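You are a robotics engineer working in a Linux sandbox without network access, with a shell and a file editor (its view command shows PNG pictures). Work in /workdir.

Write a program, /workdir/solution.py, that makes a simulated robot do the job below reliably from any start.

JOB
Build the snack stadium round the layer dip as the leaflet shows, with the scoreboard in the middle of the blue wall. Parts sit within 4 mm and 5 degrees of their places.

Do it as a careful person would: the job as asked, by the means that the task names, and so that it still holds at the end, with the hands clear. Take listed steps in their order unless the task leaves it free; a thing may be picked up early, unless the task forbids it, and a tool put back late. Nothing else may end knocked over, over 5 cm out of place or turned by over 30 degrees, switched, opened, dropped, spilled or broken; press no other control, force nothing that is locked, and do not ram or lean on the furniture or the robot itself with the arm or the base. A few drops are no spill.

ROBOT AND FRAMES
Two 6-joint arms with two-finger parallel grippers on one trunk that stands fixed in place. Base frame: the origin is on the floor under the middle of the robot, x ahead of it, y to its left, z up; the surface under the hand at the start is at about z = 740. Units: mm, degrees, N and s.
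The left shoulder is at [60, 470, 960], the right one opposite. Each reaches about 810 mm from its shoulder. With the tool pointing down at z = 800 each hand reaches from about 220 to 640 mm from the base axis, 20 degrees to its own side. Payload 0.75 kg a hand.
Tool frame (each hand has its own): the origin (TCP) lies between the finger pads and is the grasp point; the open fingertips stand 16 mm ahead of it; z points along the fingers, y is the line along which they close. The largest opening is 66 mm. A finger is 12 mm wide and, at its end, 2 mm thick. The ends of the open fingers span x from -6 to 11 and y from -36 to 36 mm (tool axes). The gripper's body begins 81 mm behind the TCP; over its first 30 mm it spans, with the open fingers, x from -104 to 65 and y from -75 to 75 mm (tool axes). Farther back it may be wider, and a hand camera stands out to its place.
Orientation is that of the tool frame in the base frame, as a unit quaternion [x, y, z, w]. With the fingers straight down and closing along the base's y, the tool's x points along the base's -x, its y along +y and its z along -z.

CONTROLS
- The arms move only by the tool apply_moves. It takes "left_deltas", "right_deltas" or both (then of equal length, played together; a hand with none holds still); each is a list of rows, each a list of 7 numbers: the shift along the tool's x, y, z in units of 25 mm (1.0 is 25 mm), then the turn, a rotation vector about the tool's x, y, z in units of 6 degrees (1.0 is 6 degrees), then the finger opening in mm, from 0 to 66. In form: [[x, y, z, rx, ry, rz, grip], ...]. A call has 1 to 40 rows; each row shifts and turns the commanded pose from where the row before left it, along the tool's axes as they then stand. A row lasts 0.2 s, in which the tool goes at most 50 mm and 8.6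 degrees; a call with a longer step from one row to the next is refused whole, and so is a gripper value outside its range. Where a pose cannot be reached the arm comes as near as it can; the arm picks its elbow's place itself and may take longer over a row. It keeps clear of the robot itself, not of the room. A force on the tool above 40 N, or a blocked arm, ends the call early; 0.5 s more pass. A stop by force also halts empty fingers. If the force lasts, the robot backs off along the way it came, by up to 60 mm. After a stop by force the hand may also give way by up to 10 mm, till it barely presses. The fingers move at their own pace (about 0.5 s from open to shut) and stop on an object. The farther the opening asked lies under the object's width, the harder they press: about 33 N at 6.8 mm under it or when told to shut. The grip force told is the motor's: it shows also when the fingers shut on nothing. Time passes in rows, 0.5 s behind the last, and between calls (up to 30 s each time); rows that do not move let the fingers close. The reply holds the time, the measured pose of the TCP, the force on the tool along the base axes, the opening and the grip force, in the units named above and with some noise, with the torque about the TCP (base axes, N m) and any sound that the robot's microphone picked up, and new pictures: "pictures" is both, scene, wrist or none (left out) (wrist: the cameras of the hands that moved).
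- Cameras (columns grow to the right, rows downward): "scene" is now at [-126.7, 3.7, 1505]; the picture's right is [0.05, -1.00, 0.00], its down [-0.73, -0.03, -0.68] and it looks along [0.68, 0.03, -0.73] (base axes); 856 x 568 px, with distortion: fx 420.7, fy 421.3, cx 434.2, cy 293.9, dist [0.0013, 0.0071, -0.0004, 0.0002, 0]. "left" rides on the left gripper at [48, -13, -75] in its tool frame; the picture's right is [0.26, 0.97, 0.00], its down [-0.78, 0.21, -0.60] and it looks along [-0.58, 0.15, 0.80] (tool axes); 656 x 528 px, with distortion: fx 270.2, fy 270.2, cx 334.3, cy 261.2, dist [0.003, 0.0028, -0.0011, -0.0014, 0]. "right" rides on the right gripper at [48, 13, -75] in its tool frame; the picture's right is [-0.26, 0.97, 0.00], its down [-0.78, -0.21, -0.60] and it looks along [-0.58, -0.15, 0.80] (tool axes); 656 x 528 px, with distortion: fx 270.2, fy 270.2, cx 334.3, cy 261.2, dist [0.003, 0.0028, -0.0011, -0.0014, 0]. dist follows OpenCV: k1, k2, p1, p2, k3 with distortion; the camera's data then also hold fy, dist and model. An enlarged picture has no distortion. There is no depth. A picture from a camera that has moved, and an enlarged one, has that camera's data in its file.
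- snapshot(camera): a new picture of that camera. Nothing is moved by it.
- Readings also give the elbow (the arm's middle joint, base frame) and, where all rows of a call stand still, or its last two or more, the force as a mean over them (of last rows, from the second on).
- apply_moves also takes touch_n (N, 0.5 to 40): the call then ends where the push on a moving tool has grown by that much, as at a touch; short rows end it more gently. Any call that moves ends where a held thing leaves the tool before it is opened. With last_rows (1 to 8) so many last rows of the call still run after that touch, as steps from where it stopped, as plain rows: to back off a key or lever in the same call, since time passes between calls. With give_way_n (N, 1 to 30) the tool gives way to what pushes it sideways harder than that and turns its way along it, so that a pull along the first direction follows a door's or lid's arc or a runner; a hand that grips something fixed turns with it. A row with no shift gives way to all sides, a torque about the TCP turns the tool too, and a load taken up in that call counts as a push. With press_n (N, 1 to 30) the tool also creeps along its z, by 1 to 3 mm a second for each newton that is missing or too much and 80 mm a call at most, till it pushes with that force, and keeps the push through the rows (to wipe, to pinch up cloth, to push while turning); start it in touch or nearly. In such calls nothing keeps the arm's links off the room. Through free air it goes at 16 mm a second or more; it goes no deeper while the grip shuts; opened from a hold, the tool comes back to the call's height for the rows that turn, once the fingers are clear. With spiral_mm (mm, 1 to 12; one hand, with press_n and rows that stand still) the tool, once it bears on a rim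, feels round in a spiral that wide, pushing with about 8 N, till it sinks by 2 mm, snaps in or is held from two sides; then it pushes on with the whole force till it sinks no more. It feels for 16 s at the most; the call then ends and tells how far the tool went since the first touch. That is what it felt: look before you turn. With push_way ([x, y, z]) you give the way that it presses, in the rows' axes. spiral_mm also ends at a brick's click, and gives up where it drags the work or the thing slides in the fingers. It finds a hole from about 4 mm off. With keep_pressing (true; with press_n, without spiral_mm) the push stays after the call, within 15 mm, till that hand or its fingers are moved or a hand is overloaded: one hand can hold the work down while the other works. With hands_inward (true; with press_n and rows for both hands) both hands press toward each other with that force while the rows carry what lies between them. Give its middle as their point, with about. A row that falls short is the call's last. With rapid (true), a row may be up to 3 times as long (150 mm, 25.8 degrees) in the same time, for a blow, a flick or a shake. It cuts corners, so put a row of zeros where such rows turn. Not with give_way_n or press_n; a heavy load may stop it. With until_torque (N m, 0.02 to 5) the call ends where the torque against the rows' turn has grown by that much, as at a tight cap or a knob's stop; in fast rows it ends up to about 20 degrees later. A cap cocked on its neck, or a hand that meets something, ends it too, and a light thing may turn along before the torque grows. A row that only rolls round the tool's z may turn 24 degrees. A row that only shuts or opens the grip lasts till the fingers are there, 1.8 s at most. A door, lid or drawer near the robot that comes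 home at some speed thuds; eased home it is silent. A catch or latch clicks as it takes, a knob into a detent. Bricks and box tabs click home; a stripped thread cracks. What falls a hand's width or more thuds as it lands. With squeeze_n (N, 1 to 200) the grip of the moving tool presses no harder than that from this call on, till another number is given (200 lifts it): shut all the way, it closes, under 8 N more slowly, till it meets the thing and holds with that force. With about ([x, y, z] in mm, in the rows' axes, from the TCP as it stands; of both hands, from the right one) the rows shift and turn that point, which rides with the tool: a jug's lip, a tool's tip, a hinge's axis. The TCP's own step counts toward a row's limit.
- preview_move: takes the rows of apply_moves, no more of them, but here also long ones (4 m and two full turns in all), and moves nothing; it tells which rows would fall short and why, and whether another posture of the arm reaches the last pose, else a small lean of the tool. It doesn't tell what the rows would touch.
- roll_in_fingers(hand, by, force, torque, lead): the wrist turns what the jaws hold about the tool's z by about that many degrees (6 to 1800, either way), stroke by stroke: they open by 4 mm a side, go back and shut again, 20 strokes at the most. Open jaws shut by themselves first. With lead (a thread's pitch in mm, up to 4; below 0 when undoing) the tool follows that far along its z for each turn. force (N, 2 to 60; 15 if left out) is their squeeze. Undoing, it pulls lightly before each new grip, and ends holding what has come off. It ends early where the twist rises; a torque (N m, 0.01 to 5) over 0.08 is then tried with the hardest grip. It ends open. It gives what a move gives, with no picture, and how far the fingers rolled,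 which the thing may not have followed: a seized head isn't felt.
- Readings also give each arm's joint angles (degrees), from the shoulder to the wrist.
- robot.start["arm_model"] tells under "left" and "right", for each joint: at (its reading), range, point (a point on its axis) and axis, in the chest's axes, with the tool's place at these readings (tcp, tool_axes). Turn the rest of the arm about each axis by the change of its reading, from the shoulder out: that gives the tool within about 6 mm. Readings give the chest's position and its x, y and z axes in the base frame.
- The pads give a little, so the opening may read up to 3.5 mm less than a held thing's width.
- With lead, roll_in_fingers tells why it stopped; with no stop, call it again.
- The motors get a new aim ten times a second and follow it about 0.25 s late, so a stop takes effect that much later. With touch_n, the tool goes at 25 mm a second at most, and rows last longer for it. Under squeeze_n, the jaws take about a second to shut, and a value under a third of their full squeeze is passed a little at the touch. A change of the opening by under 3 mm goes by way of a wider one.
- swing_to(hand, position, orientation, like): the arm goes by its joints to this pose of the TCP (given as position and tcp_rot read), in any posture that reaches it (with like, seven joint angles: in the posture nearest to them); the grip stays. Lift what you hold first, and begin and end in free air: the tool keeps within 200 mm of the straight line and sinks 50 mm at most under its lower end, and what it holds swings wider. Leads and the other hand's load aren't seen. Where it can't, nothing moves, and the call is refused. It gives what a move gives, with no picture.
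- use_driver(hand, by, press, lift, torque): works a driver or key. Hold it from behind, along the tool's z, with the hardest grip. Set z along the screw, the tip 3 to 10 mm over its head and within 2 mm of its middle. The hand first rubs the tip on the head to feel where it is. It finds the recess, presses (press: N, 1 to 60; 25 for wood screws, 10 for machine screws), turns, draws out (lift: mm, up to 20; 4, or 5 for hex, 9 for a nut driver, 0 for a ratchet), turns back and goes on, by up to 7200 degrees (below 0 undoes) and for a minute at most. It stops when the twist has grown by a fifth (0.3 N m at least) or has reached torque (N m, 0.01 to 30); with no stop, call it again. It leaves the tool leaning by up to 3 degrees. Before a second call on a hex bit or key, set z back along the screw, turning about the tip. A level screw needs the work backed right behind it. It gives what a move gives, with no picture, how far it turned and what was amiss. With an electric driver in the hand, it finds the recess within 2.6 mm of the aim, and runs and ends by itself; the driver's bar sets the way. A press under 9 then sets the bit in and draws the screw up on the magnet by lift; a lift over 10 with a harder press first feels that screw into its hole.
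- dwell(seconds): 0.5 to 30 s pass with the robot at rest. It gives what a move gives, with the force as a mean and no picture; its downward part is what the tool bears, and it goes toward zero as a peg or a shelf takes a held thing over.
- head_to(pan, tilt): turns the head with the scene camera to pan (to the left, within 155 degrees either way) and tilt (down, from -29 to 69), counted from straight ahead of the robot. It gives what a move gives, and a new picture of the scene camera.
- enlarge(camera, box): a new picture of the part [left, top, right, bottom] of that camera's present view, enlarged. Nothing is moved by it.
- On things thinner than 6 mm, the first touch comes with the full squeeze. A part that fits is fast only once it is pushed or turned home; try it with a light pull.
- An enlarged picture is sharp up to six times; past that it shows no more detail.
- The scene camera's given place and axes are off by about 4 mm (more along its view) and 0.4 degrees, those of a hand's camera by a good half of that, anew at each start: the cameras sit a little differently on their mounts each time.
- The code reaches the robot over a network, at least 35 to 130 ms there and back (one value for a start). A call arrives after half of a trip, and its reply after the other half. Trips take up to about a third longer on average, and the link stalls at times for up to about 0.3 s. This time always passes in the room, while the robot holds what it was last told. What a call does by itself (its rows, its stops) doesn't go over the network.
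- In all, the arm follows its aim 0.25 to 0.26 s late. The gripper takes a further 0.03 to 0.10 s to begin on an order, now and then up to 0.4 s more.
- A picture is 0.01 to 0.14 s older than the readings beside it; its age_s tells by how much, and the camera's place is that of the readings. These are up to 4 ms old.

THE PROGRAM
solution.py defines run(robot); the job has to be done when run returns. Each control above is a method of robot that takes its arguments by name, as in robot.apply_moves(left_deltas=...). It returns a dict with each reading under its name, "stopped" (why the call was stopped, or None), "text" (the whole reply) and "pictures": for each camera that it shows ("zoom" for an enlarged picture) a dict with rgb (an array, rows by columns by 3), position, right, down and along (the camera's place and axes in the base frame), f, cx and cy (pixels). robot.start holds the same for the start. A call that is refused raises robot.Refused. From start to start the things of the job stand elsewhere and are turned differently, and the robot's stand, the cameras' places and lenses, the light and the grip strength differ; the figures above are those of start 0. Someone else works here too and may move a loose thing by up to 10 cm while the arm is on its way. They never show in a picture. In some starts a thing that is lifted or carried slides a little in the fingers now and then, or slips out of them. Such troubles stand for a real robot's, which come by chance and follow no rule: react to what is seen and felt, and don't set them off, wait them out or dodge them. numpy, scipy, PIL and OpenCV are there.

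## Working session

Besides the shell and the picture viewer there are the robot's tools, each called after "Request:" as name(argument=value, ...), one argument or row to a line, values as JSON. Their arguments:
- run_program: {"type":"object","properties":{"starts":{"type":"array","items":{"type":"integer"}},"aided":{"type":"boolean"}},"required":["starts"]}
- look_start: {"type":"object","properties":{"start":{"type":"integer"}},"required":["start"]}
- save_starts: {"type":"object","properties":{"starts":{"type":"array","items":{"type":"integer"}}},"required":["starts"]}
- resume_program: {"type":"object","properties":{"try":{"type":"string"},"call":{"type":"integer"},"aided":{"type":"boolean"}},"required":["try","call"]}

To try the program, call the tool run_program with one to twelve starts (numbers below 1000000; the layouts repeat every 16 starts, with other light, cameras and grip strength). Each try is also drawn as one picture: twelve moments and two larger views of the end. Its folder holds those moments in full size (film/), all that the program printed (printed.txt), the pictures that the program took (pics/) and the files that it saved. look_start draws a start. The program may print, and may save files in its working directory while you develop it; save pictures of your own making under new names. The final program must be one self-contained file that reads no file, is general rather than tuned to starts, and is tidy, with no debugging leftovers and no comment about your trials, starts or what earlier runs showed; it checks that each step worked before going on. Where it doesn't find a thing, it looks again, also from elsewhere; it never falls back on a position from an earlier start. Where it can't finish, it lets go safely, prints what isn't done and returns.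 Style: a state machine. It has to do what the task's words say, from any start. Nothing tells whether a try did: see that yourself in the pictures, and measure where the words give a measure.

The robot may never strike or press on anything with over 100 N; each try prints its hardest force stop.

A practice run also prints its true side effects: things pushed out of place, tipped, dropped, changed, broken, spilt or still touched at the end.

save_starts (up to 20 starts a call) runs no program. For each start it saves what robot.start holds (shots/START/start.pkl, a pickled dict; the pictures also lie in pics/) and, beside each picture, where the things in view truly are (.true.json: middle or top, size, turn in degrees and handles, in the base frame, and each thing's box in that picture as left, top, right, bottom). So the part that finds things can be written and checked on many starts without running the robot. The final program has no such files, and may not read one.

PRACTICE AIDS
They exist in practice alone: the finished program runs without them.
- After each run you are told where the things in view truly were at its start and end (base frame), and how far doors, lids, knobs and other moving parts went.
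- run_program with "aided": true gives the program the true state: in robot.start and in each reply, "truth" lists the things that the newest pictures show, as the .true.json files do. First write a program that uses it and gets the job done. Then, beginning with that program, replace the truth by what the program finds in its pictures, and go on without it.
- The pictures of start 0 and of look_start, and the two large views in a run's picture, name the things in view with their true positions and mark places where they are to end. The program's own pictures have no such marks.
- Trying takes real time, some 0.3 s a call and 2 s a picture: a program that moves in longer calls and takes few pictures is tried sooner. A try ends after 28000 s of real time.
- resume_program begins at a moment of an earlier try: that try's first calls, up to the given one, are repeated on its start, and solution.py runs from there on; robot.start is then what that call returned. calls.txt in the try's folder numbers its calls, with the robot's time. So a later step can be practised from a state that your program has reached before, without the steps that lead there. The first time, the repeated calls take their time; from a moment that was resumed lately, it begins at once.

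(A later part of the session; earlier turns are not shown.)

```bash
cd /workdir; cat src/p8*.py
```

```text
# ---------------------------------------------------------------------------
# The state machine
# ---------------------------------------------------------------------------

BASE_DOUBT = spread((1.5, 1.5, 0), (0, 0, 0.4))
SEATED_DOUBT = spread((0.8, 0.8, 0.3), (0.4, 0.4, 2))
LEFT_DOUBT = spread(1.5, (1.5, 1.5, 2))
HOVER = 2.5
ENTRY = 14.0
MOST_LAG = 5.0
SEARCH_OFFSETS = [(0, 0), (0, 0), (1, 0), (-1, 0), (0, 1), (0, -1), (1, 1), (-1, -1), (1, -1), (-1, 1)]
MOST_SETBACKS = 8

# Views of the base for calibrating an arm: heading, tilt, distance and the aim's offset to the arm's side.
CALIBRATION_VIEWS = [(0, 0, 200, 120), (-60, 15, 190, 90), (60, 20, 190, 90), (0, 35, 220, 0), (-115, -10, 170, 120), (90, 0, 170, 140)]


class State(Enum):
    SURVEY = auto()
    CALIBRATE = auto()
    CHOOSE = auto()
    APPROACH = auto()
    GRASP = auto()
    DRAG = auto()
    LIFT = auto()
    ROUTE = auto()
    MEET = auto()
    TAKE_OVER = auto()
    CARRY = auto()
    ALIGN = auto()
    PUSH = auto()
    RELEASE = auto()
    RECOVER = auto()
    SEARCH = auto()
    INSPECT = auto()
    GIVE_UP = auto()
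    DONE = auto()


class Builder:
    """Each state is a method of its name that returns the next state."""

    def __init__(self, robot):
        self.robot = robot
        self.world = World(robot)
        self.foreman = Foreman(self.world)
        self.errand = None
        self.holds = {}
        self.setbacks = 0

    def run(self, state=State.SURVEY):
        while state is not State.DONE:
            try:
                state = getattr(self, state.name.lower())()
            except (Setback, self.robot.Refused) as setback:
                print(f"{state.name}: {setback}")
                self.setbacks += 1
                state = State.RECOVER if self.setbacks < MOST_SETBACKS else State.GIVE_UP

    # What the states share

    @property
    def part(self):
        return self.errand.part

    @property
    def move(self):
        return self.errand.move

    @property
    def arm(self):
        return self.errand.move.arm

    def travel(self, arm, tool):
        arm.assume(arm.errors)
        Pilot(self.world, arm).go(tool)

    def park(self, arm):
        if max(gap_between(arm.world, arm.parked)) > 30:
            self.travel(arm, arm.parked)
        if not arm.synced:
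            arm.sync(arm.q)

    def observe(self, arms, doubts, focus):
        """Correct some parts, the first of which must show, from these hands' cameras and the head's."""
        pictures = [self.world.hand_picture(arm) for arm in arms] + [self.world.scene_picture(focus)]
        self.world.confirm(pictures, {**doubts, **{arm: HAND_DOUBT for arm in arms}})
        return pictures[-1]

    def observe_target(self, focus):
        """Look at the part that a hand is about to take, and aim the move at it."""
        part = self.part
        if part.on in self.world.arms:
            picture = self.observe(self.world.arms, {part: part.hold_doubt()}, focus)
        else:
            picture = self.observe([self.arm], {part: STANDING_DOUBT}, focus)
        self.move.place = part.world
        return picture

    def observe_hold(self):
        self.observe([self.part.on], {self.part: self.part.hold_doubt()}, self.part.corners)

    def observe_seat(self, doubt):
        """Look at the part together with what it goes into."""
        seat, doubts = self.errand.seat, {self.part: doubt}
        if seat.depth:
            doubts.update({self.world.base: BASE_DOUBT, **{host.part: SEATED_DOUBT for host in seat.hosts}})
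        self.observe([self.arm], doubts, np.vstack([self.part.corners, carry(self.goal, self.part.shape.corners)]))

    @property
    def goal(self):
        return self.errand.seat.goal(self.world.base) @ self.errand.turn

    @property
    def aim(self):
        """The goal, moved a little to each side in turn when the part keeps missing its socket."""
        return self.goal @ upright(*np.multiply(SEARCH_OFFSETS[self.errand.misses], 0.4 + self.errand.seat.play))

    def tool_at(self, height):
        return shifted(self.aim, Z * height) @ inverse(self.part.place)

    def misfit(self, goal):
        """How far the part's foot is from a pose: sideways, and in height at its lowest and highest corner."""
        foot = corners_of(self.part.shape.solid[0]) * (1, 1, 0)
        offsets = carry(inverse(goal) @ self.part.world, foot) - foot
        return np.abs(offsets[:, :2]).max(), offsets[:, 2].min(), offsets[:, 2].max()

    def let_go(self, move):
        """Stop pressing, open the fingers and back out."""
        arm = move.arm
        arm.load = 0.0
        arm.relax()
        arm.set_grip(move.opening)
        near, far = (shifted(arm.world, move.way * distance) for distance in WAY_OUT[-2:])
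        arm.line(arm.eased(near, 10), arm.eased(far, 30))

    # Getting ready

    def survey(self):
        world = self.world
        for arm in world.arms:
            arm.sync(arm.angles_for(arm.parked))
        world.aim_head()
        finder = Finder(world.panorama())
        world.find_base(finder)
        if world.base.place is None:
            raise Setback("the base is not to be seen")
        world.level_head(finder.picture)
        world.find_lost(finder)
        return State.CALIBRATE

    def calibrate(self):
        world, base = self.world, self.world.base
        for arm in world.arms:
            bearing = np.arctan2(*(carry(base.world, -60 * arm.side * X) - arm.linkage.shoulder)[1::-1]) / DEG
            views = []
            for heading, tilt, distance, offset in CALIBRATION_VIEWS:
                turn = tool_turn(bearing + heading * arm.side, tilt)
                place = carry(base.world, (-offset * arm.side, -20, BASE_TOP)) - turn @ unit(Z - 0.2 * X) * distance
                place[2] = max(place[2], world.headroom + 20)
                self.travel(arm, arm.eased(pose(place, turn)))
                views += world.locate_camera(arm)
            if len(views) < 4:
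                raise Setback(f"the {arm.hand} camera does not show the base well")
            arm.calibrate(views)
            self.park(arm)
        return State.CHOOSE

    def choose(self):
        seat = next((seat for seat in self.world.seats if seat.part is None), None)
        if seat is None:
            return State.INSPECT
        self.errand = self.foreman.next_errand(seat)
        if self.errand is None:
            raise Setback(f"no {seat.kind.name} can be brought to its place")
        return State.APPROACH

    # Taking a part

    def approach(self):
        """Bring the open hand to where it sees the part, and check that nothing has been moved."""
        world, arm, part, planned = self.world, self.arm, self.part, self.move.place
        if part.on not in world.arms:
            self.park(world.other(arm))
        hover = self.move.backed(WAY_OUT[-1])
        self.travel(arm, arm.eased(shifted(hover, Z * max(0.0, TABLE + 115 - hover[2, 3]))))
        arm.set_grip(self.move.opening)
        if part.on in world.arms:
            self.observe_target(part.corners)
            return State.GRASP
        picture = self.observe_target(carry(pose(self.move.tool[:3, 3]), corners_of(box(90, 130, (-30, 30)))))
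        near = [other for other in world.known if other is not part and other.kind.loose and other.on is None]
        for other in world.recheck(picture, near):
            raise Setback(f"the {other.name} has been moved")
        if max(gap_between(planned, part.world)) > 10:
            return State.CHOOSE
        return State.GRASP

    def grasp(self):
        world, arm, part, move = self.world, self.arm, self.part, self.move
        distances = np.arange(15.0, WAY_OUT[-1] + 1, 5)
        clear = Solids(solids_of([part])).gap(finger_boxes(0), move.backed(distances[:, None])) > 4
        distance = distances[np.argmax(clear) if clear.any() else -1]
        arm.line(*(arm.eased(move.backed(step), 30) for step in (max(distance, WAY_OUT[-2]), distance)))
        self.observe_target(part.corners)
        things = Solids(world.things() + world.other(arm).solids())
        if things.gap(hand_boxes(move.opening, arm.side), move.backed(WAY_OUT[:, None])).min() < -0.5:
            raise Setback(f"there is no room to grasp the {part.name}")
        arm.settle(arm.eased(move.backed(distance), 30), 0.8, 2)
        arm.line(move.tool, speed=0.15)
        arm.settle(move.tool, 0.8, 2)
        if gap_between(arm.world, move.tool)[0] > 4:
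            raise Setback(f"the fingers do not get round the {part.name}")
        arm.set_grip(0.0)
        square = move.grasp.squared or move.grasp
        if not square.width - 6 < arm.width < move.grasp.width + 4:
            raise Setback(f"the fingers have not closed on the {part.name}")
        self.holds[arm] = square if arm.width < square.width + 1 else move.grasp
        if self.errand.end is not None:
            return State.DRAG
        return State.TAKE_OVER if part.on in world.arms else State.LIFT

    def drag(self):
        world, arm, part, end = self.world, self.arm, self.part, self.errand.end
        riders = world.riders(part)
        for rider in riders:
            rider.move_to(part)
        part.shifts += 1
        arm.line(end @ inverse(part.world) @ arm.world, speed=0.1)
        part.place = end
        for rider in riders:
            rider.move_to(None)
        self.let_go(self.move)
        self.foreman.reserved = []
        self.park(arm)
        picture = world.scene_picture(np.vstack([other.corners for other in (part, *riders)]))
        world.confirm([picture], {part: spread((4, 4, 0), (0, 0, 2))})
        world.recheck(picture, riders)
        return State.CHOOSE

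    def lift(self):
        arm, part = self.arm, self.part
        part.on, part.place = arm, inverse(self.holds[arm].tool)
        arm.load = part.kind.mass
        arm.line(arm.eased(shifted(arm.world, Z * part.rise), 10), speed=0.15)
        self.observe_hold()
        return State.ROUTE

    def route(self):
        """Decide, from how the part now sits in the hand, whether to put it down or to pass it on."""
        world, errand, part = self.world, self.errand, self.part
        arm = part.on
        grasps = [self.holds[arm]]
        if max(gap_between(self.holds[arm].tool, inverse(part.place))) > 4:
            grasps.insert(0, replace(self.holds[arm], tool=inverse(part.place)))
        move, planner = Move(), errand.planner
        for passes, held in itertools.product(range(max(errand.passes, 0), errand.passes + 1 if part.kind.pinches else 3), grasps):
            if planner and not move.arm:
                move = planner.onward(arm, held, planner.rate_puts(arm, [held])[0], passes)
        for held in grasps:
            if not move.arm and not part.kind.foot:
                move, errand.planner = self.foreman.spare_move(part, arm, held), None
                errand.seat = move.arm and Seat("spare place", part.kind, inverse(world.base.world) @ move.place, 0, 3)
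        if not move.arm:
            raise Setback(f"there is no way on for the {part.name}")
        errand.move = move
        if move.arm is not arm:
            errand.passes -= 1
            return State.MEET
        errand.turn = inverse(errand.seat.goal(world.base)) @ move.place
        return State.CARRY

    def meet(self):
        self.park(self.arm)
        self.travel(self.part.on, self.move.place @ inverse(self.part.place))
        self.observe_hold()
        self.move.place = self.part.world
        return State.APPROACH

    def take_over(self):
        arm, part, giver = self.arm, self.part, self.part.on
        part.on, part.place = arm, inverse(self.holds[arm].tool)
        opening = min(self.holds[giver].width + 2 * PLAYS[0], WIDEST)
        self.let_go(Move(arm=giver, opening=opening, way=-giver.world[:3, 2]))
        arm.load = part.kind.mass
        self.park(giver)
        self.observe_hold()
        return State.ROUTE

    # Seating a part

    def carry(self):
        arm, part, height = self.arm, self.part, self.errand.seat.depth + LIFT
        self.park(self.world.other(arm))
        hold = part.place
        self.travel(arm, Pilot(self.world, arm).climb(self.tool_at(height))[-1])
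        self.observe_seat(part.hold_doubt())
        if max(gap_between(inverse(hold), inverse(part.place))) > 4:
            return State.ROUTE
        Pilot(self.world, arm).sink(self.tool_at(height))
        self.observe_seat(part.hold_doubt() / 2)
        return State.ALIGN

    def align(self):
        """Hover just over the socket, till a look shows that little is left to correct."""
        arm, seat = self.arm, self.errand.seat
        for _ in range(4):
            self.hover()
            before = inverse(self.goal) @ self.part.world
            self.observe_seat(self.part.hold_doubt() / 2)
            if self.misfit(self.goal @ before)[0] < 0.3 + seat.play:
                self.hover()
                return State.PUSH
        raise Setback(f"the {self.part.name} does not hold still over its place")

    def hover(self):
        seat = self.errand.seat
        for _ in range(6):
            side, low, high = self.misfit(self.aim)
            if side < 0.15 + 0.35 * seat.play and seat.depth + 0.8 < low and high < seat.depth + HOVER + 2.5:
                break
            self.arm.line(self.tool_at(seat.depth + HOVER), speed=0.1)

    def descend(self, floor):
        """Lower the part to a height over its place, or till something bears it."""
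        arm, height = self.arm, self.misfit(self.goal)[1]
        while True:
            height -= 6 if ENTRY < height < self.errand.seat.depth - ENTRY else 3
            arm.follow([arm.reach(self.tool_at(height))], learn=False)
            now = np.mean(self.misfit(self.goal)[1:])
            if now < floor + 0.5 or now - height > MOST_LAG:
                return

    def push(self):
        arm, errand, depth = self.arm, self.errand, self.errand.seat.depth
        if not depth:
            self.descend(-4)
            return State.RELEASE
        for floor in (depth - ENTRY if depth > 2 * ENTRY else 0, 0, 0):
            self.descend(floor)
            self.observe_seat(self.part.hold_doubt())
            _, low, high = self.misfit(self.goal)
            if high < 3:
                return State.RELEASE
            if high > depth - 4:
                break
        arm.line(shifted(arm.world, Z * (depth + HOVER + 3 - low)), speed=0.1)
        errand.misses = (errand.misses + 1) % len(SEARCH_OFFSETS)
        if not errand.misses:
            raise Setback(f"the {self.part.name} does not go into its place")
        self.observe_seat(self.part.hold_doubt() / 2)
        return State.ALIGN

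    def release(self):
        world, part, seat = self.world, self.part, self.errand.seat
        part.move_to(world.base if seat.depth else None)
        if not seat.depth:
            part.place = upright(*part.place[:2, 3], TABLE, yaw_of(part.place))
            part.shifts += 1
        self.let_go(self.move)
        self.observe_seat(LEFT_DOUBT)
        if seat.depth and not world.sits(part, seat):
            part.rise = seat.depth + LIFT
            raise Setback(f"the {part.name} does not sit in its place")
        if seat.depth:
            seat.part, self.setbacks = part, 0
            print(f"{seat.name}: placed")
        return State.CHOOSE

    # When things go wrong, and at the end

    def recover(self):
        """Find out what the hands hold, and get the empty ones clear."""
        world, errand = self.world, self.errand
        if errand is None:
            return State.SEARCH if world.base.place is not None else State.SURVEY
        part, move = errand.part, errand.move
        part.failed.append((move.arm, move.grasp))
        if part.on in world.arms and not self.still_held():
            part.on.load = 0.0
            part.on = part.place = None
        for arm in sorted(world.arms, key=lambda arm: arm is part.on):
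            if arm is part.on:
                arm.line(*Pilot(world, arm).climb(arm.world), speed=0.2)
                if not arm.synced:
                    arm.sync(arm.q)
                return State.ROUTE
            if max(gap_between(arm.world, arm.parked)) > 30:
                self.let_go(move if arm is move.arm else Move(arm=arm, way=-arm.world[:3, 2]))
                self.park(arm)
        self.errand = None
        return State.SEARCH

    def still_held(self):
        try:
            self.observe_hold()
        except Setback:
            return False
        return True

    def search(self):
        """Check where everything is, and look for what is lost."""
        world = self.world
        for arm in world.arms:
            self.park(arm)
        picture = world.panorama()
        world.confirm([picture], {world.base: BASE_DOUBT})
        for part in world.recheck(picture, [part for part in world.known if part.kind.loose]):
            world.forget(part)
        if world.lost:
            world.find_lost(Finder(picture))
        return State.CHOOSE

    def inspect(self):
        world = self.world
        for arm in world.arms:
            self.park(arm)
        seated = [seat.part for seat in world.seats]
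        picture = world.scene_picture(np.vstack([part.corners for part in (world.base, *seated)]))
        world.confirm([picture], {world.base: BASE_DOUBT})
        gone = world.recheck(picture, seated)
        for seat in world.seats:
            if seat.part in gone or not world.sits(seat.part, seat):
                print(f"{seat.name}: seems to be out of place")
        print("The stadium is built.")
        return State.DONE

    def give_up(self):
        print("Not done:", ", ".join(seat.name for seat in self.world.seats if seat.part is None))
        return State.DONE


def run(robot):
    Builder(robot).run()
```

```bash
cd /workdir; cat src/p6_world.py src/p5b_kit.py
```

```text
# ---------------------------------------------------------------------------
# What is believed about the things on the table, and how looks correct it
# ---------------------------------------------------------------------------

HAND_DOUBT = spread(1.0, 0.2)
STANDING_DOUBT = spread((3, 3, 0.4), (0.3, 0.3, 3))
PANORAMA_FOCAL = 1150.0
GONE, SURE, FOUND, CLEAR = 0.35, 0.5, 0.58, 0.8
ENOUGH = 25


class Part:
    """A thing with its pose on the table, on another part or in a hand; no pose while it is lost."""

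    def __init__(self, kind):
        self.kind, self.shape, self.name = kind, kind.shape, kind.name
        self.place = self.on = None
        self.rise = 35.0
        self.failed = []
        self.shifts = 0

    def misgivings(self, move):
        """The cost of trying a grasp like those that have failed on this part."""
        return 4.0 * sum(arm is move.arm and max(gap_between(grasp.tool, move.grasp.tool)) < 12 for arm, grasp in self.failed)

    @property
    def world(self):
        return self.place if self.on is None else self.on.world @ self.place

    def move_to(self, on):
        world, self.on = self.world, on
        self.place = world if on is None else inverse(on.world) @ world

    def hold_doubt(self):
        """How the part may have shifted between the pads, and turned about them."""
        doubt = spread((1.5, 0.5, 1.5), (1.2, 2.5, 1.2))
        doubt[:3, 3:] = np.cross(doubt[3:, 3:].T, self.place[:3, 3]).T
        return np.column_stack([doubt, np.r_[0, 0, 0, self.place[:3, 2] * 5 * DEG]]) if self.kind.round else doubt

    @property
    def corners(self):
        return carry(self.world, self.shape.corners)

    @property
    def middle(self):
        return carry(self.world, self.shape.bounds.mean(0))


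def solids_of(parts):
    return [(part.shape.solid, part.world) for part in parts]


@dataclass
class Seen:
    """The share of a part's edges in view that the pictures bear out, and their number."""
    share: float
    count: int


def stitched(tiles):
    """One picture from enlarged tiles of the same view."""
    spans = np.array([[(np.array(corner) - (tile["cx"], tile["cy"])) * PANORAMA_FOCAL / tile["f"]
                       for corner in ((0, 0), np.shape(tile["rgb"])[1::-1])] for tile in tiles])
    low = spans[:, 0].min(0)
    size = tuple(int(v) for v in spans[:, 1].max(0) - low)
    rgb = np.zeros((size[1], size[0], 3), np.uint8)
    for tile, (corner, _) in zip(tiles, spans):
        scale = PANORAMA_FOCAL / tile["f"]
        warp = np.column_stack([np.eye(2) * scale, corner - low + (scale - 1) / 2])
        cv2.warpAffine(np.asarray(tile["rgb"]), warp, size, rgb, cv2.INTER_CUBIC, cv2.BORDER_TRANSPARENT)
    return dict(tiles[0], rgb=rgb, f=PANORAMA_FOCAL, fy=PANORAMA_FOCAL, cx=-low[0], cy=-low[1])


class World:
    def __init__(self, robot):
        self.robot = robot
        self.arms = [Arm(robot, "left"), Arm(robot, "right")]
        self.kinds = make_kinds()
        self.seats = make_seats(self.kinds)
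        self.parts = [Part(kind) for kind in self.kinds.values() for _ in range(kind.count)]
        self.base, _, self.holder = self.parts[:3]
        self.overview = self.table_view = None
        self.sights = []

    @property
    def known(self):
        return [part for part in self.parts if part.place is not None]

    @property
    def lost(self):
        return [part for part in self.parts if part.place is None]

    def free(self, kind):
        """The known parts of a kind that are not in their seats."""
        return [part for part in self.known if part.kind is kind and all(seat.part is not part for seat in self.seats)]

    def other(self, arm):
        return self.arms[arm is self.arms[0]]

    def cargo(self, arm):
        return next((part for part in self.parts if part.on is arm), None)

    def riders(self, carrier):
        """The parts that stand in or on another."""
        low, high = carrier.shape.bounds
        return [part for part in self.known if part is not carrier and part.on not in self.arms
                and inside(np.array([[low, high + 80 * Z]]), carry(inverse(carrier.world), part.world[None, :3, 3]))[0]]

    def things(self, without=()):
        return solids_of(part for part in self.known if part not in without)

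    def room(self):
        """The table, the wall behind it, the robot's stand, and what lies beyond the table's free stretch."""
        x, y = (TABLE_AREA.mean(0) if self.base.place is None else self.base.place[:2, 3])
        blocks = [box(2000, 2000, (0, TABLE)), box(300, 2000, (0, 2000), (x + 690, 0)), box(300, 2000, (0, 848), (-117, 0))]
        for arm in self.arms:
            blocks += [box(110, 110, (0, 1010), arm.linkage.shoulder[:2]),
                       box(2000, 300, (0, TABLE + 260), (0, y + 1050 * arm.side))]
        return [(np.array(blocks), np.eye(4))]

    def obstacles(self, without=()):
        return self.room() + self.things(without)

    @property
    def headroom(self):
        """The height above which a hand passes over all parts."""
        tops = [part.corners[:, 2].max() for part in self.known if part.kind.loose and part.on not in self.arms]
        return max([TABLE + 110, *tops]) + 22

    # Pictures

    def aim_head(self):
        self.overview = Picture(self.robot.head_to(pan=0, tilt=50)["pictures"]["scene"])

    def enlarged(self, low, high):
        return self.robot.enlarge(camera="scene", box=np.rint([*low, *high]).astype(int).tolist())["pictures"]["zoom"]

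    def from_head(self, data):
        picture = Picture(data, self.overview.white)
        picture.camera = Frame(self.overview.camera.world)
        picture.hide([piece for arm in self.arms for piece in arm.pieces()], picture.focal[0] / 500)
        return picture

    def scene_picture(self, points, margin=14):
        """The head camera's picture, enlarged round some points."""
        size, pixels = self.overview.size, self.overview.pixels(points)
        half = size * np.clip((np.ptp(pixels, axis=0) / 2 + margin) / size, 1 / 12, 0.5).max()
        middle = np.clip((pixels.min(0) + pixels.max(0)) / 2, half, size - half)
        return self.from_head(self.enlarged(middle - half, middle + half))

    def panorama(self):
        """The whole table, sharply, from the head camera."""
        room = np.column_stack([TABLE_AREA, (TABLE, TABLE)])
        pixels = self.overview.pixels(np.vstack([corners_of(room), (room[1, 0], 0, TABLE + 280)]))
        low, high = np.maximum(pixels.min(0), 0), np.minimum(pixels.max(0), self.overview.size)
        size = np.ceil(self.overview.size * self.overview.focal[0] / PANORAMA_FOCAL)
        counts = np.ceil((high - low) / (size - 6)).astype(int)
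        corners = itertools.product(*(np.linspace(a, b, n) for a, b, n in zip(low, high - size, counts)))
        self.table_view = self.from_head(stitched([self.enlarged(corner, corner + size) for corner in corners]))
        return self.table_view

    def bare(self, spots, radius):
        """Whether the last panorama showed the bare table round each spot."""
        ring = carry(upright(z=TABLE), turn_about(2, np.arange(12) * np.pi / 6) @ X * radius)
        pixels = self.table_view.pixels(spots[:, None] + np.vstack([ring, (ring + TABLE * Z) / 2]))
        return (likeness(self.table_view.sample(pixels), np.array(COLOURS["cream"])) > 0.5).all(1)

    def hand_picture(self, arm):
        picture = Picture(self.robot.snapshot(camera=arm.hand)["pictures"][arm.hand], arm.white)
        picture.camera, picture.arm = Frame(arm.world @ arm.eye), arm
        picture.hide(arm.finger_pieces(), 3)
        picture.hide(self.other(arm).pieces(), 5)
        return picture

    # Correcting and finding

    def look(self, pictures, doubts, anchors=(), rounds=3):
        """Correct the parts and hands that are in doubt; the anchors are trusted."""
        frames = {None: None}

        def frame_of(thing):
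            if thing not in frames:
                place, on = (thing.world, None) if thing in self.arms else (thing.place, thing.on)
                frames[thing] = Frame(place, doubts.get(thing), frame_of(on))
            return frames[thing]

        for picture in pictures:
            if picture.arm is not None:
                picture.camera = Frame(picture.arm.eye, None, frame_of(picture.arm))
        shown = [part for part in dict.fromkeys([*doubts, *anchors]) if part not in self.arms]
        self.sights = [Sight(picture, part.shape, frame_of(part)) for part in shown for picture in pictures]
        fit(self.sights, [(part.shape, frame_of(part)) for part in self.known], rounds=rounds)
        for thing in doubts:
            if thing in self.arms:
                thing.stand = frame_of(thing).world @ inverse(thing.world) @ thing.stand
            else:
                thing.place = frame_of(thing).local
        result = {}
        for part in shown:
            own = [sight for sight in self.sights if sight.frame is frames[part]]
            count = sum(sight.count for sight in own)
            result[part] = Seen(sum(sight.agreement * sight.count for sight in own) / max(count, 1), count)
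        return result

    def confirm(self, pictures, doubts):
        """Look, with growing doubt, till the pictures bear out the parts; the first of them has to be in view."""
        wanted, prior, best, unclear = next(iter(doubts)), self.beliefs(doubts), None, []
        for scale in (1, 2.5, 6):
            seen = self.look(pictures, {thing: doubt * (scale if thing in unclear else scale ** 0.3)
                                        for thing, doubt in doubts.items()})
            shares = {part: outcome.share * (outcome.count >= ENOUGH) for part, outcome in seen.items()
                      if outcome.count >= ENOUGH or part is wanted}
            if best is None or sum(shares.values()) / len(shares) > sum(best[0].values()) / len(best[0]) + 0.03:
                best = shares, self.beliefs(doubts), self.sights
            self.believe(prior)
            unclear = [part for part, share in best[0].items() if share < CLEAR]
            if not unclear:
                break
        shares, outcome, self.sights = best
        worst = min(shares, key=shares.get)
        if shares[worst] < SURE:
            raise Setback(f"the {worst.name} does not show where it should be")
        self.believe(outcome)

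    def beliefs(self, things):
        return {thing: thing.stand if thing in self.arms else thing.place for thing in things}

    def believe(self, beliefs):
        for thing, value in beliefs.items():
            setattr(thing, "stand" if thing in self.arms else "place", value)

    def recheck(self, picture, parts):
        """Correct the standing parts that a picture shows well, and return those that it shows to be gone."""
        gone = []
        for part in parts:
            place = part.place
            seen = self.look([picture], {part: STANDING_DOUBT})[part]
            if seen.share < FOUND or seen.count < 2 * ENOUGH:
                part.place = place
            if seen.share < GONE and seen.count >= 2 * ENOUGH:
                gone.append(part)
        return gone

    def merit(self, picture, part, doubt):
        """Fit a part from where it is supposed to be, and rate the outcome."""
        seen = self.look([picture], {part: doubt})[part]
        whole = Sight(picture, part.shape, Frame(part.world))
        whole.lay_out([])
        in_view = min(1.0, (2 * seen.count / max(whole.count, 40)) ** 0.5)
        return seen.share * in_view * (0.6 + 0.4 * badge_shown(picture, part.shape, part.world))

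    def overlaps(self, part):
        others = self.things([part, *(other for other in self.known if other.on is part)])
        return bool(others) and Solids(others).gap(part.shape.solid, part.world)[0] < -3

    def choose(self, picture, part, guesses, doubt):
        """Give a part the best of some guessed poses, or none if the picture bears none out."""
        rated = [(FOUND, None)]
        for part.place in guesses:
            if not self.overlaps(part):
                merit = self.merit(picture, part, doubt)
                rated += [] if self.overlaps(part) else [(merit, part.place)]
        _, part.place = max(rated, key=lambda entry: entry[0])

    def find_base(self, finder):
        guesses = finder.guesses(self.base.shape, np.eye(4), 180, 4)
        self.choose(finder.picture, self.base, guesses, spread((4, 4, 3), (0.4, 0.4, 3)))
        if self.base.place is not None:
            self.base.place = upright(*self.base.place[:2, 3], TABLE, wrapped(yaw_of(self.base.place) + 90, 180) - 90)

    def level_head(self, picture):
        """Correct the head camera's pose so that the base lies flat on the table."""
        picture.camera = Frame(picture.told, spread(4, 0.4))
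        self.look([picture], {self.base: spread((10, 10, 0), (0, 0, 1))}, rounds=4)
        picture.camera = self.overview.camera = Frame(picture.camera.world)

    def locate_camera(self, arm):
        """A view for calibrating an arm, if its camera shows the base well."""
        picture = self.hand_picture(arm)
        picture.camera = Frame(arm.world @ arm.eye, spread(7, 2.5))
        sight = Sight(picture, self.base.shape, Frame(self.base.world), most=400)
        fit([sight], [(part.shape, Frame(part.world)) for part in self.known if part is not self.base], rounds=4)
        return [(arm.q.copy(), picture.camera.local, picture.camera.covariance)] if sight.agreement > 0.75 else []

    def sits(self, part, seat):
        """Whether a part is as near to its place as the leaflet asks."""
        error = inverse(self.base.world @ seat.place) @ part.world
        turn = wrapped(yaw_of(error), part.kind.period)
        return np.linalg.norm(error[:3, 3]) < 3.5 and max(abs(turn), lean_of(error)) < 4.5

    def forget(self, part):
        part.on = part.place = None
        for seat in self.seats:
            if seat.part is part:
                seat.part = None

    def find_lost(self, finder):
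        """Search for the lost parts; a second pass also tries the places that their neighbours suggest."""
        wanted = self.lost
        guesses = {kind: finder.guesses(kind.shape, upright(z=kind.foot), kind.period, 4 + 2 * kind.count)
                   for kind in dict.fromkeys(part.kind for part in wanted)}
        for part in wanted:
            self.choose(finder.picture, part, guesses[part.kind], STANDING_DOUBT)
        for part in wanted:
            if part.kind.beside or part.place is None:
                hints = [other.world @ offset for other in self.known for word, offset in part.kind.beside
                         if word in other.name and other is not part and other.on is None]
                self.choose(finder.picture, part, hints + guesses[part.kind], STANDING_DOUBT)


# ---------------------------------------------------------------------------
# The kit: kinds of parts, how to hold them, and the seats that the leaflet shows
# ---------------------------------------------------------------------------

@dataclass(eq=False)
class Grasp:
    """The tool's pose on a part, and how poorly it holds the part and guides it into a seat.

    A pinch is a skew grasp that should turn a standing part till it is held by the squared one."""
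    tool: np.ndarray
    width: float
    holding: float
    guiding: float
    squared: object = None


@dataclass(eq=False)
class Kind:
    name: str
    shape: Shape
    period: float
    count: int = 1
    grasps: list = field(default_factory=list)
    pinches: list = field(default_factory=list)
    foot: float = 0.0
    mass: float = 0.03
    level: bool = False
    round: bool = False
    loose: bool = True
    lying: list = field(default_factory=list)
    beside: list = field(default_factory=list)

    def add_grasps(self, spots, headings, tilts, width, best_tilt=25.0):
        """Spots are a point, its cost for holding and its cost for guiding."""
        own = Solids([(self.shape.solid, np.eye(4))])
        for (point, holding, guiding), heading, tilt in itertools.product(spots, headings, tilts):
            tool = pose(point, tool_turn(heading, tilt))
            if own.gap(finger_boxes(width + 3), tool)[0] > 1 and own.gap(body_boxes(), tool)[0] > 5:
                blind = max(0.0, best_tilt - 10 - tilt) / 10
                self.grasps.append(Grasp(tool, width, holding + (tilt / 70) ** 2,
                                         guiding + blind + ((tilt - best_tilt) / 35) ** 2))
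        return self

    def add_pinches(self, spots, skews, width):
        """Pinches with the fingertips, for parts that stand too far off to be grasped squarely.

        Spots are a point for the fingertips and the heading of a square grasp."""
        body = np.stack(np.meshgrid(*(np.linspace(low, high, 15) for low, high in self.shape.bounds.T)), -1).reshape(-1, 3)
        between = finger_boxes(0)[:len(FINGER_CUTS) - 1] + [(-2, -99, 0), (2, 99, 2)]
        for (point, heading), skew, tilt, spin in itertools.product(spots, skews, range(15, 70, 10), (0, 180)):
            square, skewed = (pose(point, tool_turn(heading + turn, tilt)) @ upright(z=-14, yaw=spin) for turn in (0, skew))
            points = carry(inverse(skewed), body)
            across = points[inside(between, points), 1]
            if np.ptp(across) < WIDEST - 14:
                skewed = skewed @ pose(Y * (across.min() + across.max()) / 2)
                self.pinches.append(Grasp(skewed, 4 * np.ceil(np.ptp(across) / 4), 3 + (skew / 20) ** 2, 0, Grasp(square, width, 2, 2)))
        return self


@dataclass(eq=False)
class Seat:
    """A place on the base or on other seats' parts, with the depth and the play of its socket."""
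    name: str
    kind: Kind
    place: np.ndarray
    depth: float
    play: float
    hosts: tuple = ()
    part: object = None
    tries: int = 0

    def goal(self, base):
        """Where the part belongs, given how the base and the hosts stand."""
        goal = base.world @ self.place
        if not self.hosts or any(host.part is None for host in self.hosts):
            return goal
        level = self.place[2, 3] + self.depth
        tops = [carry(inverse(goal) @ host.part.world, Z * (level - host.place[2, 3])) for host in self.hosts]
        x, y, _ = np.mean(tops, 0)
        if len(tops) == 2:
            dx, dy, _ = tops[1] - tops[0]
            return goal @ upright(x, y, 0, np.arctan(dy / dx) / DEG)
        if self.kind.round:
            return goal @ upright(x, y)
        return goal @ upright(0, y, 0, wrapped(yaw_of(inverse(goal) @ self.hosts[0].part.world), 180))


def make_kinds():
    flat, tilts, steep = (0, 180), range(-40, 61, 10), range(-60, 81, 10)
    kinds = [Kind("base", base_shape(), 180, loose=False).add_grasps(
        [((x, -125, 31), 0, 0) for x in (-60, 0, 60)], flat, tilts, 34)]
    kinds.append(Kind("leaflet", leaflet_shape(), 360, loose=False))
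    kinds.append(Kind("holder", holder_shape(), 180, loose=False).add_grasps(
        [((x, 0, 25), 0, 0) for x in (-125, -50, 32, 90, 125)], flat, tilts, 32))
    kinds.append(Kind("dip dish", dish_shape(), 180, mass=0.3, level=True).add_grasps(
        [((s * 72.5, 0, 57), 0, 0) for s in (-1, 1)], (90, 270), tilts, 5, 10))
    for colour, half, filling in (("red", 95, None), ("blue", 95, None), ("black", 50, "green"), ("white", 50, "orange")):
        spots = [((x, 0, z), (x / 35) ** 2 + cost, 0) for x in np.arange(-60, 61, 15) if abs(x) < half - 18
                 for z, cost in ((33, 0), (39, 0.7), (43, 2))]
        kinds.append(Kind(colour + " tray", tray_shape(colour, half, filling), 180, mass=half / 800, level=True)
                     .add_grasps(spots, flat, tilts, 46, 10))
    kinds.append(Kind("corner post", post_shape(), 90, 4).add_grasps(
        [((0, 0, 36), 0, 0.3), ((0, 0, 46), 0, 0), ((0, 0, 60), 0.2, 0.8), ((0, 0, 74), 0.4, 2)], range(0, 360, 90), steep, 26)
        .add_pinches([(carry(upright(yaw=turn), (8, 0, 70)), turn) for turn in range(0, 360, 90)], range(-40, 41, 10), 26))
    spots = [((0, 0, 70), 0, 0), ((0, 0, 48), 0.8, 0.3)]
    spots += [((0, s * 27, z), cost, 4) for s in (-1, 1) for z, cost in ((79, 0.8), (106, 2))]
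    kinds.append(Kind("goal post", goal_shape(), 180, 2, foot=5).add_grasps(spots, (90, 270), steep, 8))
    kinds.append(Kind("pennant", pennant_shape(), 360, 2, foot=4, round=True)
                 .add_grasps([((0, 0, 34), 0.3, 5), ((0, 0, 46), 0, 0.3), ((0, 0, 55), 0, 0)], range(0, 360, 30), range(-40, 91, 10), 5)
                 .add_grasps([((2, 0, 86), 0, 2)], flat, steep, 5))
    for colour, half, count in (("white", 112, 2), ("blue", 155, 1), ("red", 155, 1)):
        spots = [((x, 0, z), (x / 75) ** 2 + cost, (x / 45) ** 2) for x in np.arange(-120, 121, 20) if abs(x) < half - 20
                 for z, cost in ((50, 0), (58, 1))]
        kinds.append(Kind(colour + " wall", wall_shape(colour, half), 180, count, foot=6, mass=half / 2000)
                     .add_grasps(spots, flat, tilts, 6, 10))
    kinds.append(Kind("scoreboard", board_shape(), 180).add_grasps(
        [((x, 0, z), (x / 35) ** 2 + cost, (x / 35) ** 2) for x in range(-42, 43, 14) for z, cost in ((36, 0), (47, 0.5))],
        flat, range(-40, 76, 5), 18)
        .add_pinches([((-s * 23, 0, 38), 90 - 90 * s) for s in (-1, 1)], range(-60, 61, 10), 18))
    kinds = {kind.name: kind for kind in kinds}
    for name, sockets in (("goal post", (-98, -2)), ("pennant", (65, 115))):
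        kinds[name].beside = [("holder", upright(yaw=turn) @ upright(x, 0, kinds[name].foot, -90))
                              for x in sockets for turn in (0, 180)]
    for colour in ("white", "blue", "red"):
        kinds[colour + " wall"].beside = [("wall", upright(y=y)) for y in (-72, -36, 36, 72)]
    return kinds


def make_seats(kinds):
    """The seats in the leaflet's order; the base's x points to the right and its y away."""
    def seat(name, kind, x, y, z=FLOOR, yaw=0.0, depth=BASE_TOP - FLOOR, play=1.0, hosts=()):
        return Seat(name, kinds[kind], upright(x, y, z, yaw), depth, play, hosts)

    sides, ends = {-1: "left", 1: "right"}, {1: "far", -1: "near"}
    seats = [seat("dip dish", "dip dish", 0, 0),
             seat("blue tray", "blue tray", 0, SIDE_TRAY_AT), seat("red tray", "red tray", 0, -SIDE_TRAY_AT),
             seat("white tray", "white tray", -END_TRAY_AT, 0, yaw=90),
             seat("black tray", "black tray", END_TRAY_AT, 0, yaw=90)]
    seats += [seat(f"{side} goal post", "goal post", s * GOAL_AT, 0, play=0.6) for s, side in sides.items()]
    posts = {(s, t): seat(f"{end} {side} corner post", "corner post", s * POST_AT[0], t * POST_AT[1], play=0.6)
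             for t, end in ends.items() for s, side in sides.items()}
    slot = dict(z=BASE_TOP, depth=FLOOR + 84 - BASE_TOP)
    walls = [seat(f"{colour} wall", f"{colour} wall", 0, t * POST_AT[1], hosts=(posts[-1, t], posts[1, t]), **slot)
             for t, colour in ((1, "blue"), (-1, "red"))]
    walls += [seat(f"{side} white wall", "white wall", s * POST_AT[0], 0, yaw=90, hosts=(posts[s, -1], posts[s, 1]), **slot)
              for s, side in sides.items()]
    board = seat("scoreboard", "scoreboard", 0, POST_AT[1], BASE_TOP + 64.5 - 14, depth=14, hosts=(walls[0],))
    pennants = [seat(f"{side} pennant", "pennant", s * POST_AT[0], POST_AT[1], FLOOR + 79 - 20, 90 + 90 * s, 20, 0.4,
                     (posts[s, 1],)) for s, side in sides.items()]
    return [*seats, *posts.values(), *walls, board, *pennants]
```

```bash
cd /workdir; cat src/p2_parts.py src/p4b_gripper.py src/p7_motion.py
```

```text
# Colours after white balance: log(red / green), log(blue / green), their tolerances,
# and the range of brightness against the table's white.
COLOURS = {
    "bamboo": (0.24, -0.50, 0.10, 0.16, 0.25, 1.6),
    "walnut": (0.31, -0.36, 0.10, 0.14, 0.10, 1.2),
    "teak": (0.33, -0.42, 0.10, 0.14, 0.15, 1.4),
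    "red": (1.05, -0.14, 0.35, 0.20, 0.10, 1.3),
    "blue": (-0.35, 0.60, 0.22, 0.26, 0.08, 1.3),
    "white": (0.0, 0.0, 0.08, 0.10, 0.40, 3.0),
    "black": (0.0, 0.0, 0.14, 0.16, 0.0, 0.42),
    "yellow": (0.24, -1.35, 0.14, 0.40, 0.25, 1.8),
    "orange": (0.70, -0.86, 0.18, 0.32, 0.20, 1.6),
    "green": (-0.20, -0.65, 0.12, 0.35, 0.20, 1.8),
    "cream": (0.0, 0.0, 0.14, 0.22, 0.40, 3.0),
}

BASE_TOP = 21.0
FLOOR = 9.0
POST_AT = (163.0, 120.0)
GOAL_AT = 90.0
SIDE_TRAY_AT = 84.0
END_TRAY_AT = 127.0


def base_shape():
    hollows = [(76, 46, 0, 0)]
    for s in (-1, 1):
        hollows += [(96, 24, 0, s * SIDE_TRAY_AT), (24, 51, s * END_TRAY_AT, 0),
                    (6.6, 6.6, s * GOAL_AT, 0)]
        hollows += [(13.6, 13.6, s * POST_AT[0], t * POST_AT[1]) for t in (-1, 1)]
    shape = Shape("bamboo", [box(185, 142, (0, BASE_TOP))],
                  [box(x, y, (FLOOR, 30), at) for x, y, *at in hollows],
                  step=4.0, keep=lambda points, axis: (np.abs(points[:, :2]) > (184, 141)).any(1)
                  & (points[:, 2] > 1))
    for x, y, u, v in hollows:
        shape.step = 2.0 if x < 20 else 4.0
        shape.add_outline([(u - x, v - y, BASE_TOP), (u - x, v + y, BASE_TOP),
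                           (u + x, v + y, BASE_TOP), (u + x, v - y, BASE_TOP)], Z, kind=BRINK)
    return shape


def dish_shape():
    shape = Shape("green", [box(70.4, 40.5, (2, 33.7))], keep=lambda points, axis: False)
    for s in (-1, 1):
        near, far = sorted((s * 54.3, s * 70.1))
        shape.add_outline([(near, -39, 33.8), (far, -39, 33.8), (far, 39, 33.8), (near, 39, 33.8)], Z, "red")
        shape.add_edge((-52, s * 40.5, 33.7), (52, s * 40.5, 33.7), Z, s * Y, kind=HORIZON)
        for height, way, colour in ((24.6, -1, "green"), (15.9, 1, "cream")):
            shape.add_edge((-66, s * 40.5, height), (66, s * 40.5, height), s * Y, way * Z, kind=PATCH, colour=colour)
            shape.add_edge((s * 70.4, -36, height), (s * 70.4, 36, height), s * X, way * Z, kind=PATCH, colour=colour)
    shape.step = 6.0
    for x in np.arange(-3, 4) * 17.0:
        shape.add_rod((x, -37, 33.8), (x, 37, 33.8), 1.05, colour="cream")
    shape.solid = np.array(without(box(75, 45, (0, 42)), box(70, 40, (34, 50)))
                           + [box(2.5, 20, (42, 60), (s * 72.5, 0)) for s in (-1, 1)])
    return shape


def tray_shape(colour, half, filling=None):
    shape = Shape(colour, [box(half, 23, (0, 40.4))], radius=1.0, corner=4.0)
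    shape.badge = filling and ((0, 0, 41), filling)
    for axis, s in itertools.product((X, Y), (-1, 1)):
        inner, along = np.array([half - 1.6, 21.4, 0]), X + Y - axis
        middle, run = s * axis * inner + 40.4 * Z, along * (inner - 3)
        shape.add_edge(middle - run, middle + run, Z, -s * axis, kind=HORIZON)
    return shape


def goal_shape():
    shape = Shape("yellow", [box(6, 6, (0, 28))], step=1.5)
    shape.add_rod((0, 0, 28), (0, 0, 72), 4.0)
    shape.add_rod((0, -26, 75), (0, 26, 75), 3.0)
    for s in (-1, 1):
        shape.add_rod((0, s * 28.2, 77), (0, s * 28.2, 122), 3.0)
        shape.add_ring(122, 3.0, at=(0, s * 28.2))
    return shape


def post_shape():
    corners = list(itertools.product((-8.45, 8.45), repeat=2))
    shape = Shape("walnut", [box(13, 13, (0, 12)), box(7, 7, (12, 79))] + [box(4.55, 4.55, (12, 81), at) for at in corners],
                  step=1.5, keep=lambda points, axis: (axis == 2) | (points[:, 2] < 80))
    for x, y in corners:
        for axis, s in itertools.product((X, Y), (-1, 1)):
            middle, run = (x, y, 84) + s * 3.3 * axis, 3.3 * (X + Y - axis)
            shape.add_edge(middle - run, middle + run, Z, s * axis, kind=HORIZON)
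    shape.add_ring(79, 2.9, inward=True)
    shape.solid = np.array([box(13, 13, (0, 84))])
    return shape


def wall_shape(colour, half):
    return Shape(colour, [box(half, 3, (0, 64.5))])


def board_shape():
    return Shape("black", [box(42, 9, (0, 51))], [box(50, 4, (-1, 14))], step=1.5)


def pennant_shape():
    shape = Shape("walnut", step=1.5)
    shape.add_rod((0, 0, 0), (0, 0, 95), 2.5)
    shape.add_ring(95, 2.5)
    shape.add_ring(0, 2.5, face=-1)
    for z, way in ((68.0, -1), (93.0, 1)):
        root, tip = np.array([3, 0, z]), np.array([45.5, 0, 80.5 + way * 0.5])
        for s in (-1, 1):
            shape.add_edge(root + s * Y, tip + s * Y, s * Y, way * unit(np.cross(tip - root, Y)), kind=HORIZON, colour="orange")
    shape.solid = np.array([box(2.5, 2.5, (0, 95))]
                           + [box(7, 1, (68 + 4 * k, 93 - 4 * k), (9.5 + 14 * k, 0)) for k in range(3)])
    shape.badge = ((16, 0, 80.5), "orange")
    return shape



def holder_shape():
    shape = Shape("teak", [box(135, 16, (0, 24))], step=4.0)
    shape.solid = np.array([box(135, 4.5, (0, 24), (0, s * 11.5)) for s in (-1, 1)])
    return shape


def leaflet_shape():
    shape = Shape("white", step=8.0)
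    top, normal = np.array([0, 162, 255]), unit(np.array([0, -255, 162]))
    shape.add_outline([(-212, 0, 2), (212, 0, 2), top + (212, 0, 2), top + (-212, 0, 2)], normal)
    for x in (-203, -101.5, 0, 101.5, 203):
        shape.add_rod((x, 0, 2) + 0.04 * top, (x, 0, 2) + 0.88 * top, 0.0, "cream")
    shape.boxes = np.array([box(212, 1, (0, 1))])
    shape.solid = np.array([box(214, 110 - 13.5 * k, (0, 43 * k + 43), (0, 110 + 13.5 * k)) for k in range(6)])
    return shape


# ---------------------------------------------------------------------------
# The gripper's outline, in the tool's frame, and gaps between boxes
# ---------------------------------------------------------------------------

WIDEST = 66.0
FAR = 25.0

# Sections through a finger: z, its range in x, and its range in y outside the pad.
FINGER = np.array([[-80, -23, 21, 4, 40], [-65, -24, 23, 4, 33], [-57, -27, 29, 3.5, 30], [-50, -25, 28, 3, 28],
                   [-40, -20, 21, 2.5, 24], [-10, -11, 13.5, 0.5, 12], [16.5, -3, 7, 0, 2.5]])
FINGER_CUTS = [-80, -57, -40, -28, -18, -10, -3, 4, 11, 16.5]


def corners_of(block):
    return np.array(list(itertools.product(*np.transpose(block))), float)


def finger_pieces(width):
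    """Convex pieces of both fingers, each as the eight corners of a warped box."""
    return [np.array([(x, side * (width / 2 + y), z) for z, *spans in pair for x in spans[:2] for y in spans[2:]])
            for side in (-1, 1) for pair in zip(FINGER, FINGER[1:])]


def finger_boxes(width):
    back, front, inner, outer = (np.interp(FINGER_CUTS, FINGER[:, 0], column) for column in FINGER.T[1:])
    boxes = np.stack([np.column_stack([pick(x[:-1], x[1:]), pick(y[:-1], y[1:]) + width / 2, z]) for pick, x, y, z in
                      ((np.minimum, back, inner, FINGER_CUTS[:-1]), (np.maximum, front, outer, FINGER_CUTS[1:]))], 1)
    return np.vstack([boxes, np.sort(boxes * (1, -1, 1), 1)])


def body_boxes(side=None):
    """The rail, the neck, the wrist, the bulky mount and the hand camera, of one hand or of either."""
    camera = (-26, 26) if side is None else sorted((-side, -side * 26))
    return np.array([[(-37, -77, -103), (29, 77, -74)], [(-38, -28, -175), (24, 28, -103)],
                     [(-38, -42, -232), (34, 42, -175)], [(-113, -25, -143), (-38, 25, -95)],
                     [(29, camera[0], -94), (63, camera[1], -71)]], float)


def hand_boxes(width, side=None):
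    return np.vstack([finger_boxes(width), body_boxes(side)])


def lowest(boxes, places):
    """The height of the lowest corner of some boxes, for each of their poses."""
    up = places[..., 2, :3]
    return places[..., 2, 3] + (up @ boxes.mean(1).T - np.abs(up) @ np.ptp(boxes, axis=1).T / 2).min(-1)


class Solids:
    """Things to keep clear of, given as pairs of boxes and their pose."""

    def __init__(self, items):
        self.items = list(items)
        self.half = np.vstack([np.ptp(boxes, axis=1) / 2 for boxes, _ in self.items])
        self.axes = np.vstack([np.tile(place[:3, :3], (len(boxes), 1, 1)) for boxes, place in self.items])
        middle = np.vstack([carry(place, boxes.mean(1)) for boxes, place in self.items])
        self.middle = np.einsum("ki,kij->kj", middle, self.axes)
        self.into = self.axes.transpose(1, 0, 2).reshape(3, -1)

    def gap(self, boxes, places):
        """The least gap to some boxes for each of their poses, up to FAR; negative where they overlap."""
        places = np.reshape(places, (-1, 4, 4))
        half = np.ptp(boxes, axis=1) / 2
        middles = boxes.mean(1) @ places[:, :3, :3].transpose(0, 2, 1) + places[:, None, :3, 3]
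        offsets = (middles @ self.into).reshape(*middles.shape[:2], *self.middle.shape) - self.middle
        outside = np.maximum(np.abs(offsets) - self.half, 0)
        reach = (np.linalg.norm(half, axis=1)[:, None] + FAR) ** 2
        which, mine, theirs = np.nonzero(np.einsum("mnkj,mnkj->mnk", outside, outside) < reach)
        t, a, b = offsets[which, mine, theirs], self.half[theirs], half[mine]
        turn = self.axes[theirs].transpose(0, 2, 1) @ places[which, :3, :3]
        size, one, two = np.abs(turn), [1, 2, 0], [2, 0, 1]
        their_faces = np.abs(t) - a - np.einsum("nij,nj->ni", size, b)
        my_faces = np.abs(np.einsum("ni,nij->nj", t, turn)) - b - np.einsum("ni,nij->nj", a, size)
        edges = (np.abs(t[:, two, None] * turn[:, one] - t[:, one, None] * turn[:, two])
                 - a[:, one, None] * size[:, two] - a[:, two, None] * size[:, one]
                 - b[:, None, one] * size[:, :, two] - b[:, None, two] * size[:, :, one])
        edges = np.where(size < 0.999, edges / np.sqrt(np.maximum(1 - size ** 2, 1e-6)), -np.inf)
        result = np.full(len(places), FAR)
        np.minimum.at(result, which, np.hstack([their_faces, my_faces, edges.reshape(-1, 9)]).max(1))
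        return result


# ---------------------------------------------------------------------------
# Travel: clear paths through free air
# ---------------------------------------------------------------------------

TRAVEL_GAP = 14.0


class Pilot:
    """Takes an arm, and what it holds, up over all parts and down to a pose."""

    def __init__(self, world, arm):
        self.arm, self.cargo, self.headroom = arm, world.cargo(arm), world.headroom
        self.bodies = [(hand_boxes(max(arm.grip, arm.width), arm.side), np.eye(4))]
        if self.cargo:
            self.bodies.append((self.cargo.shape.solid, self.cargo.place))
        self.things = Solids(world.things([self.cargo]) + world.other(arm).solids())
        self.room = Solids(world.room())

    def lowest(self, tool):
        return min(lowest(boxes, tool @ place) for boxes, place in self.bodies)

    def levelled(self, tool):
        if not (self.cargo and self.cargo.kind.level):
            return tool
        up = (tool @ self.cargo.place)[:3, 2]
        return nudged(tool, np.r_[0, 0, 0, unit(np.cross(up, Z)) * np.arccos(np.clip(up[2], -1, 1))])

    def climb(self, tool):
        """Poses from this one up to the headroom."""
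        rise = max(0.0, self.headroom - self.lowest(tool))
        return [self.arm.eased(shifted(tool, Z * h), 0.6 * h) for h in np.linspace(0, rise, int(np.ceil(rise / 15)) + 1)]

    def cruise(self, tools):
        """Joint angles from pose to pose, kept level and above the headroom."""
        corners = np.array([self.arm.angles_for(tool) for tool in tools])
        if not np.isfinite(corners).all():
            return corners
        path = [corners[0]]
        for a, b in zip(corners, corners[1:]):
            for q in np.linspace(a, b, int(np.abs(b - a).max() / (3 * DEG)) + 2)[1:]:
                tool = self.levelled(self.arm.pose_at(q))
                rise = max(0.0, self.headroom - self.lowest(tool))
                plain = rise < 0.1 and not (self.cargo and self.cargo.kind.level)
                path.append(q if plain else self.arm.angles_for(self.arm.eased(shifted(tool, Z * rise))))

    def gap(self, path):
        """The least gap along a path; minus infinity if the arm cannot follow it."""
        if not np.isfinite(path).all() or np.abs(np.diff(path, axis=0)).max(initial=0) > 30 * DEG:
            return -np.inf
        tools = np.array([self.arm.pose_at(q) for q in path])
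        boxes, places = zip(*(self.arm.link_solids(q)[0] for q in path))
        return min(self.things.gap(boxes[0], np.array(places)).min(),
                   *(solids.gap(boxes, tools @ place).min() for solids in (self.things, self.room) for boxes, place in self.bodies))

    def detours(self, tool):
        return [[], [self.arm.eased(shifted(tool, Z * 90))], [self.arm.eased(shifted(tool, -80 * tool[:3, 2]))]]

    def way_down(self, tool):
        path = np.array([self.arm.reach(step) for step in self.climb(tool)[::-1]])
        if self.gap(path) < 0:
            raise Setback(f"the way down is not clear for the {self.arm.hand} arm")
        return path

    def path_to(self, tool):
        up, down = self.climb(self.arm.world), self.climb(tool)[::-1]
        rising, sinking = np.array([self.arm.reach(step) for step in up]), self.way_down(tool)
        hub = self.arm.eased(self.levelled(pose((400, 380 * self.arm.side, 1080), tool_turn(-20 * self.arm.side, 25))))
        wanted = min(TRAVEL_GAP, self.gap(rising[-1:]) - 1, self.gap(sinking[:1]) - 1)
        best_gap, best = -np.inf, None
        for middle, first, last in itertools.product(([], [hub]), self.detours(up[-1]), self.detours(down[0])):
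            path = self.cruise([up[-1], *first, *middle, *last, down[0]])
            gap = self.gap(path)
            if gap > best_gap:
                best_gap, best = gap, path
            if gap >= wanted:
                break
        if best_gap < min(4.0, wanted):
            raise Setback(f"no clear path for the {self.arm.hand} arm")
        return [*rising[1:], *best[1:], *sinking]

    def sink(self, tool):
        self.arm.swing(self.way_down(tool), 0.3)

    def go(self, tool):
        self.arm.swing(self.path_to(tool), 0.7 if self.cargo else 1.0)
```

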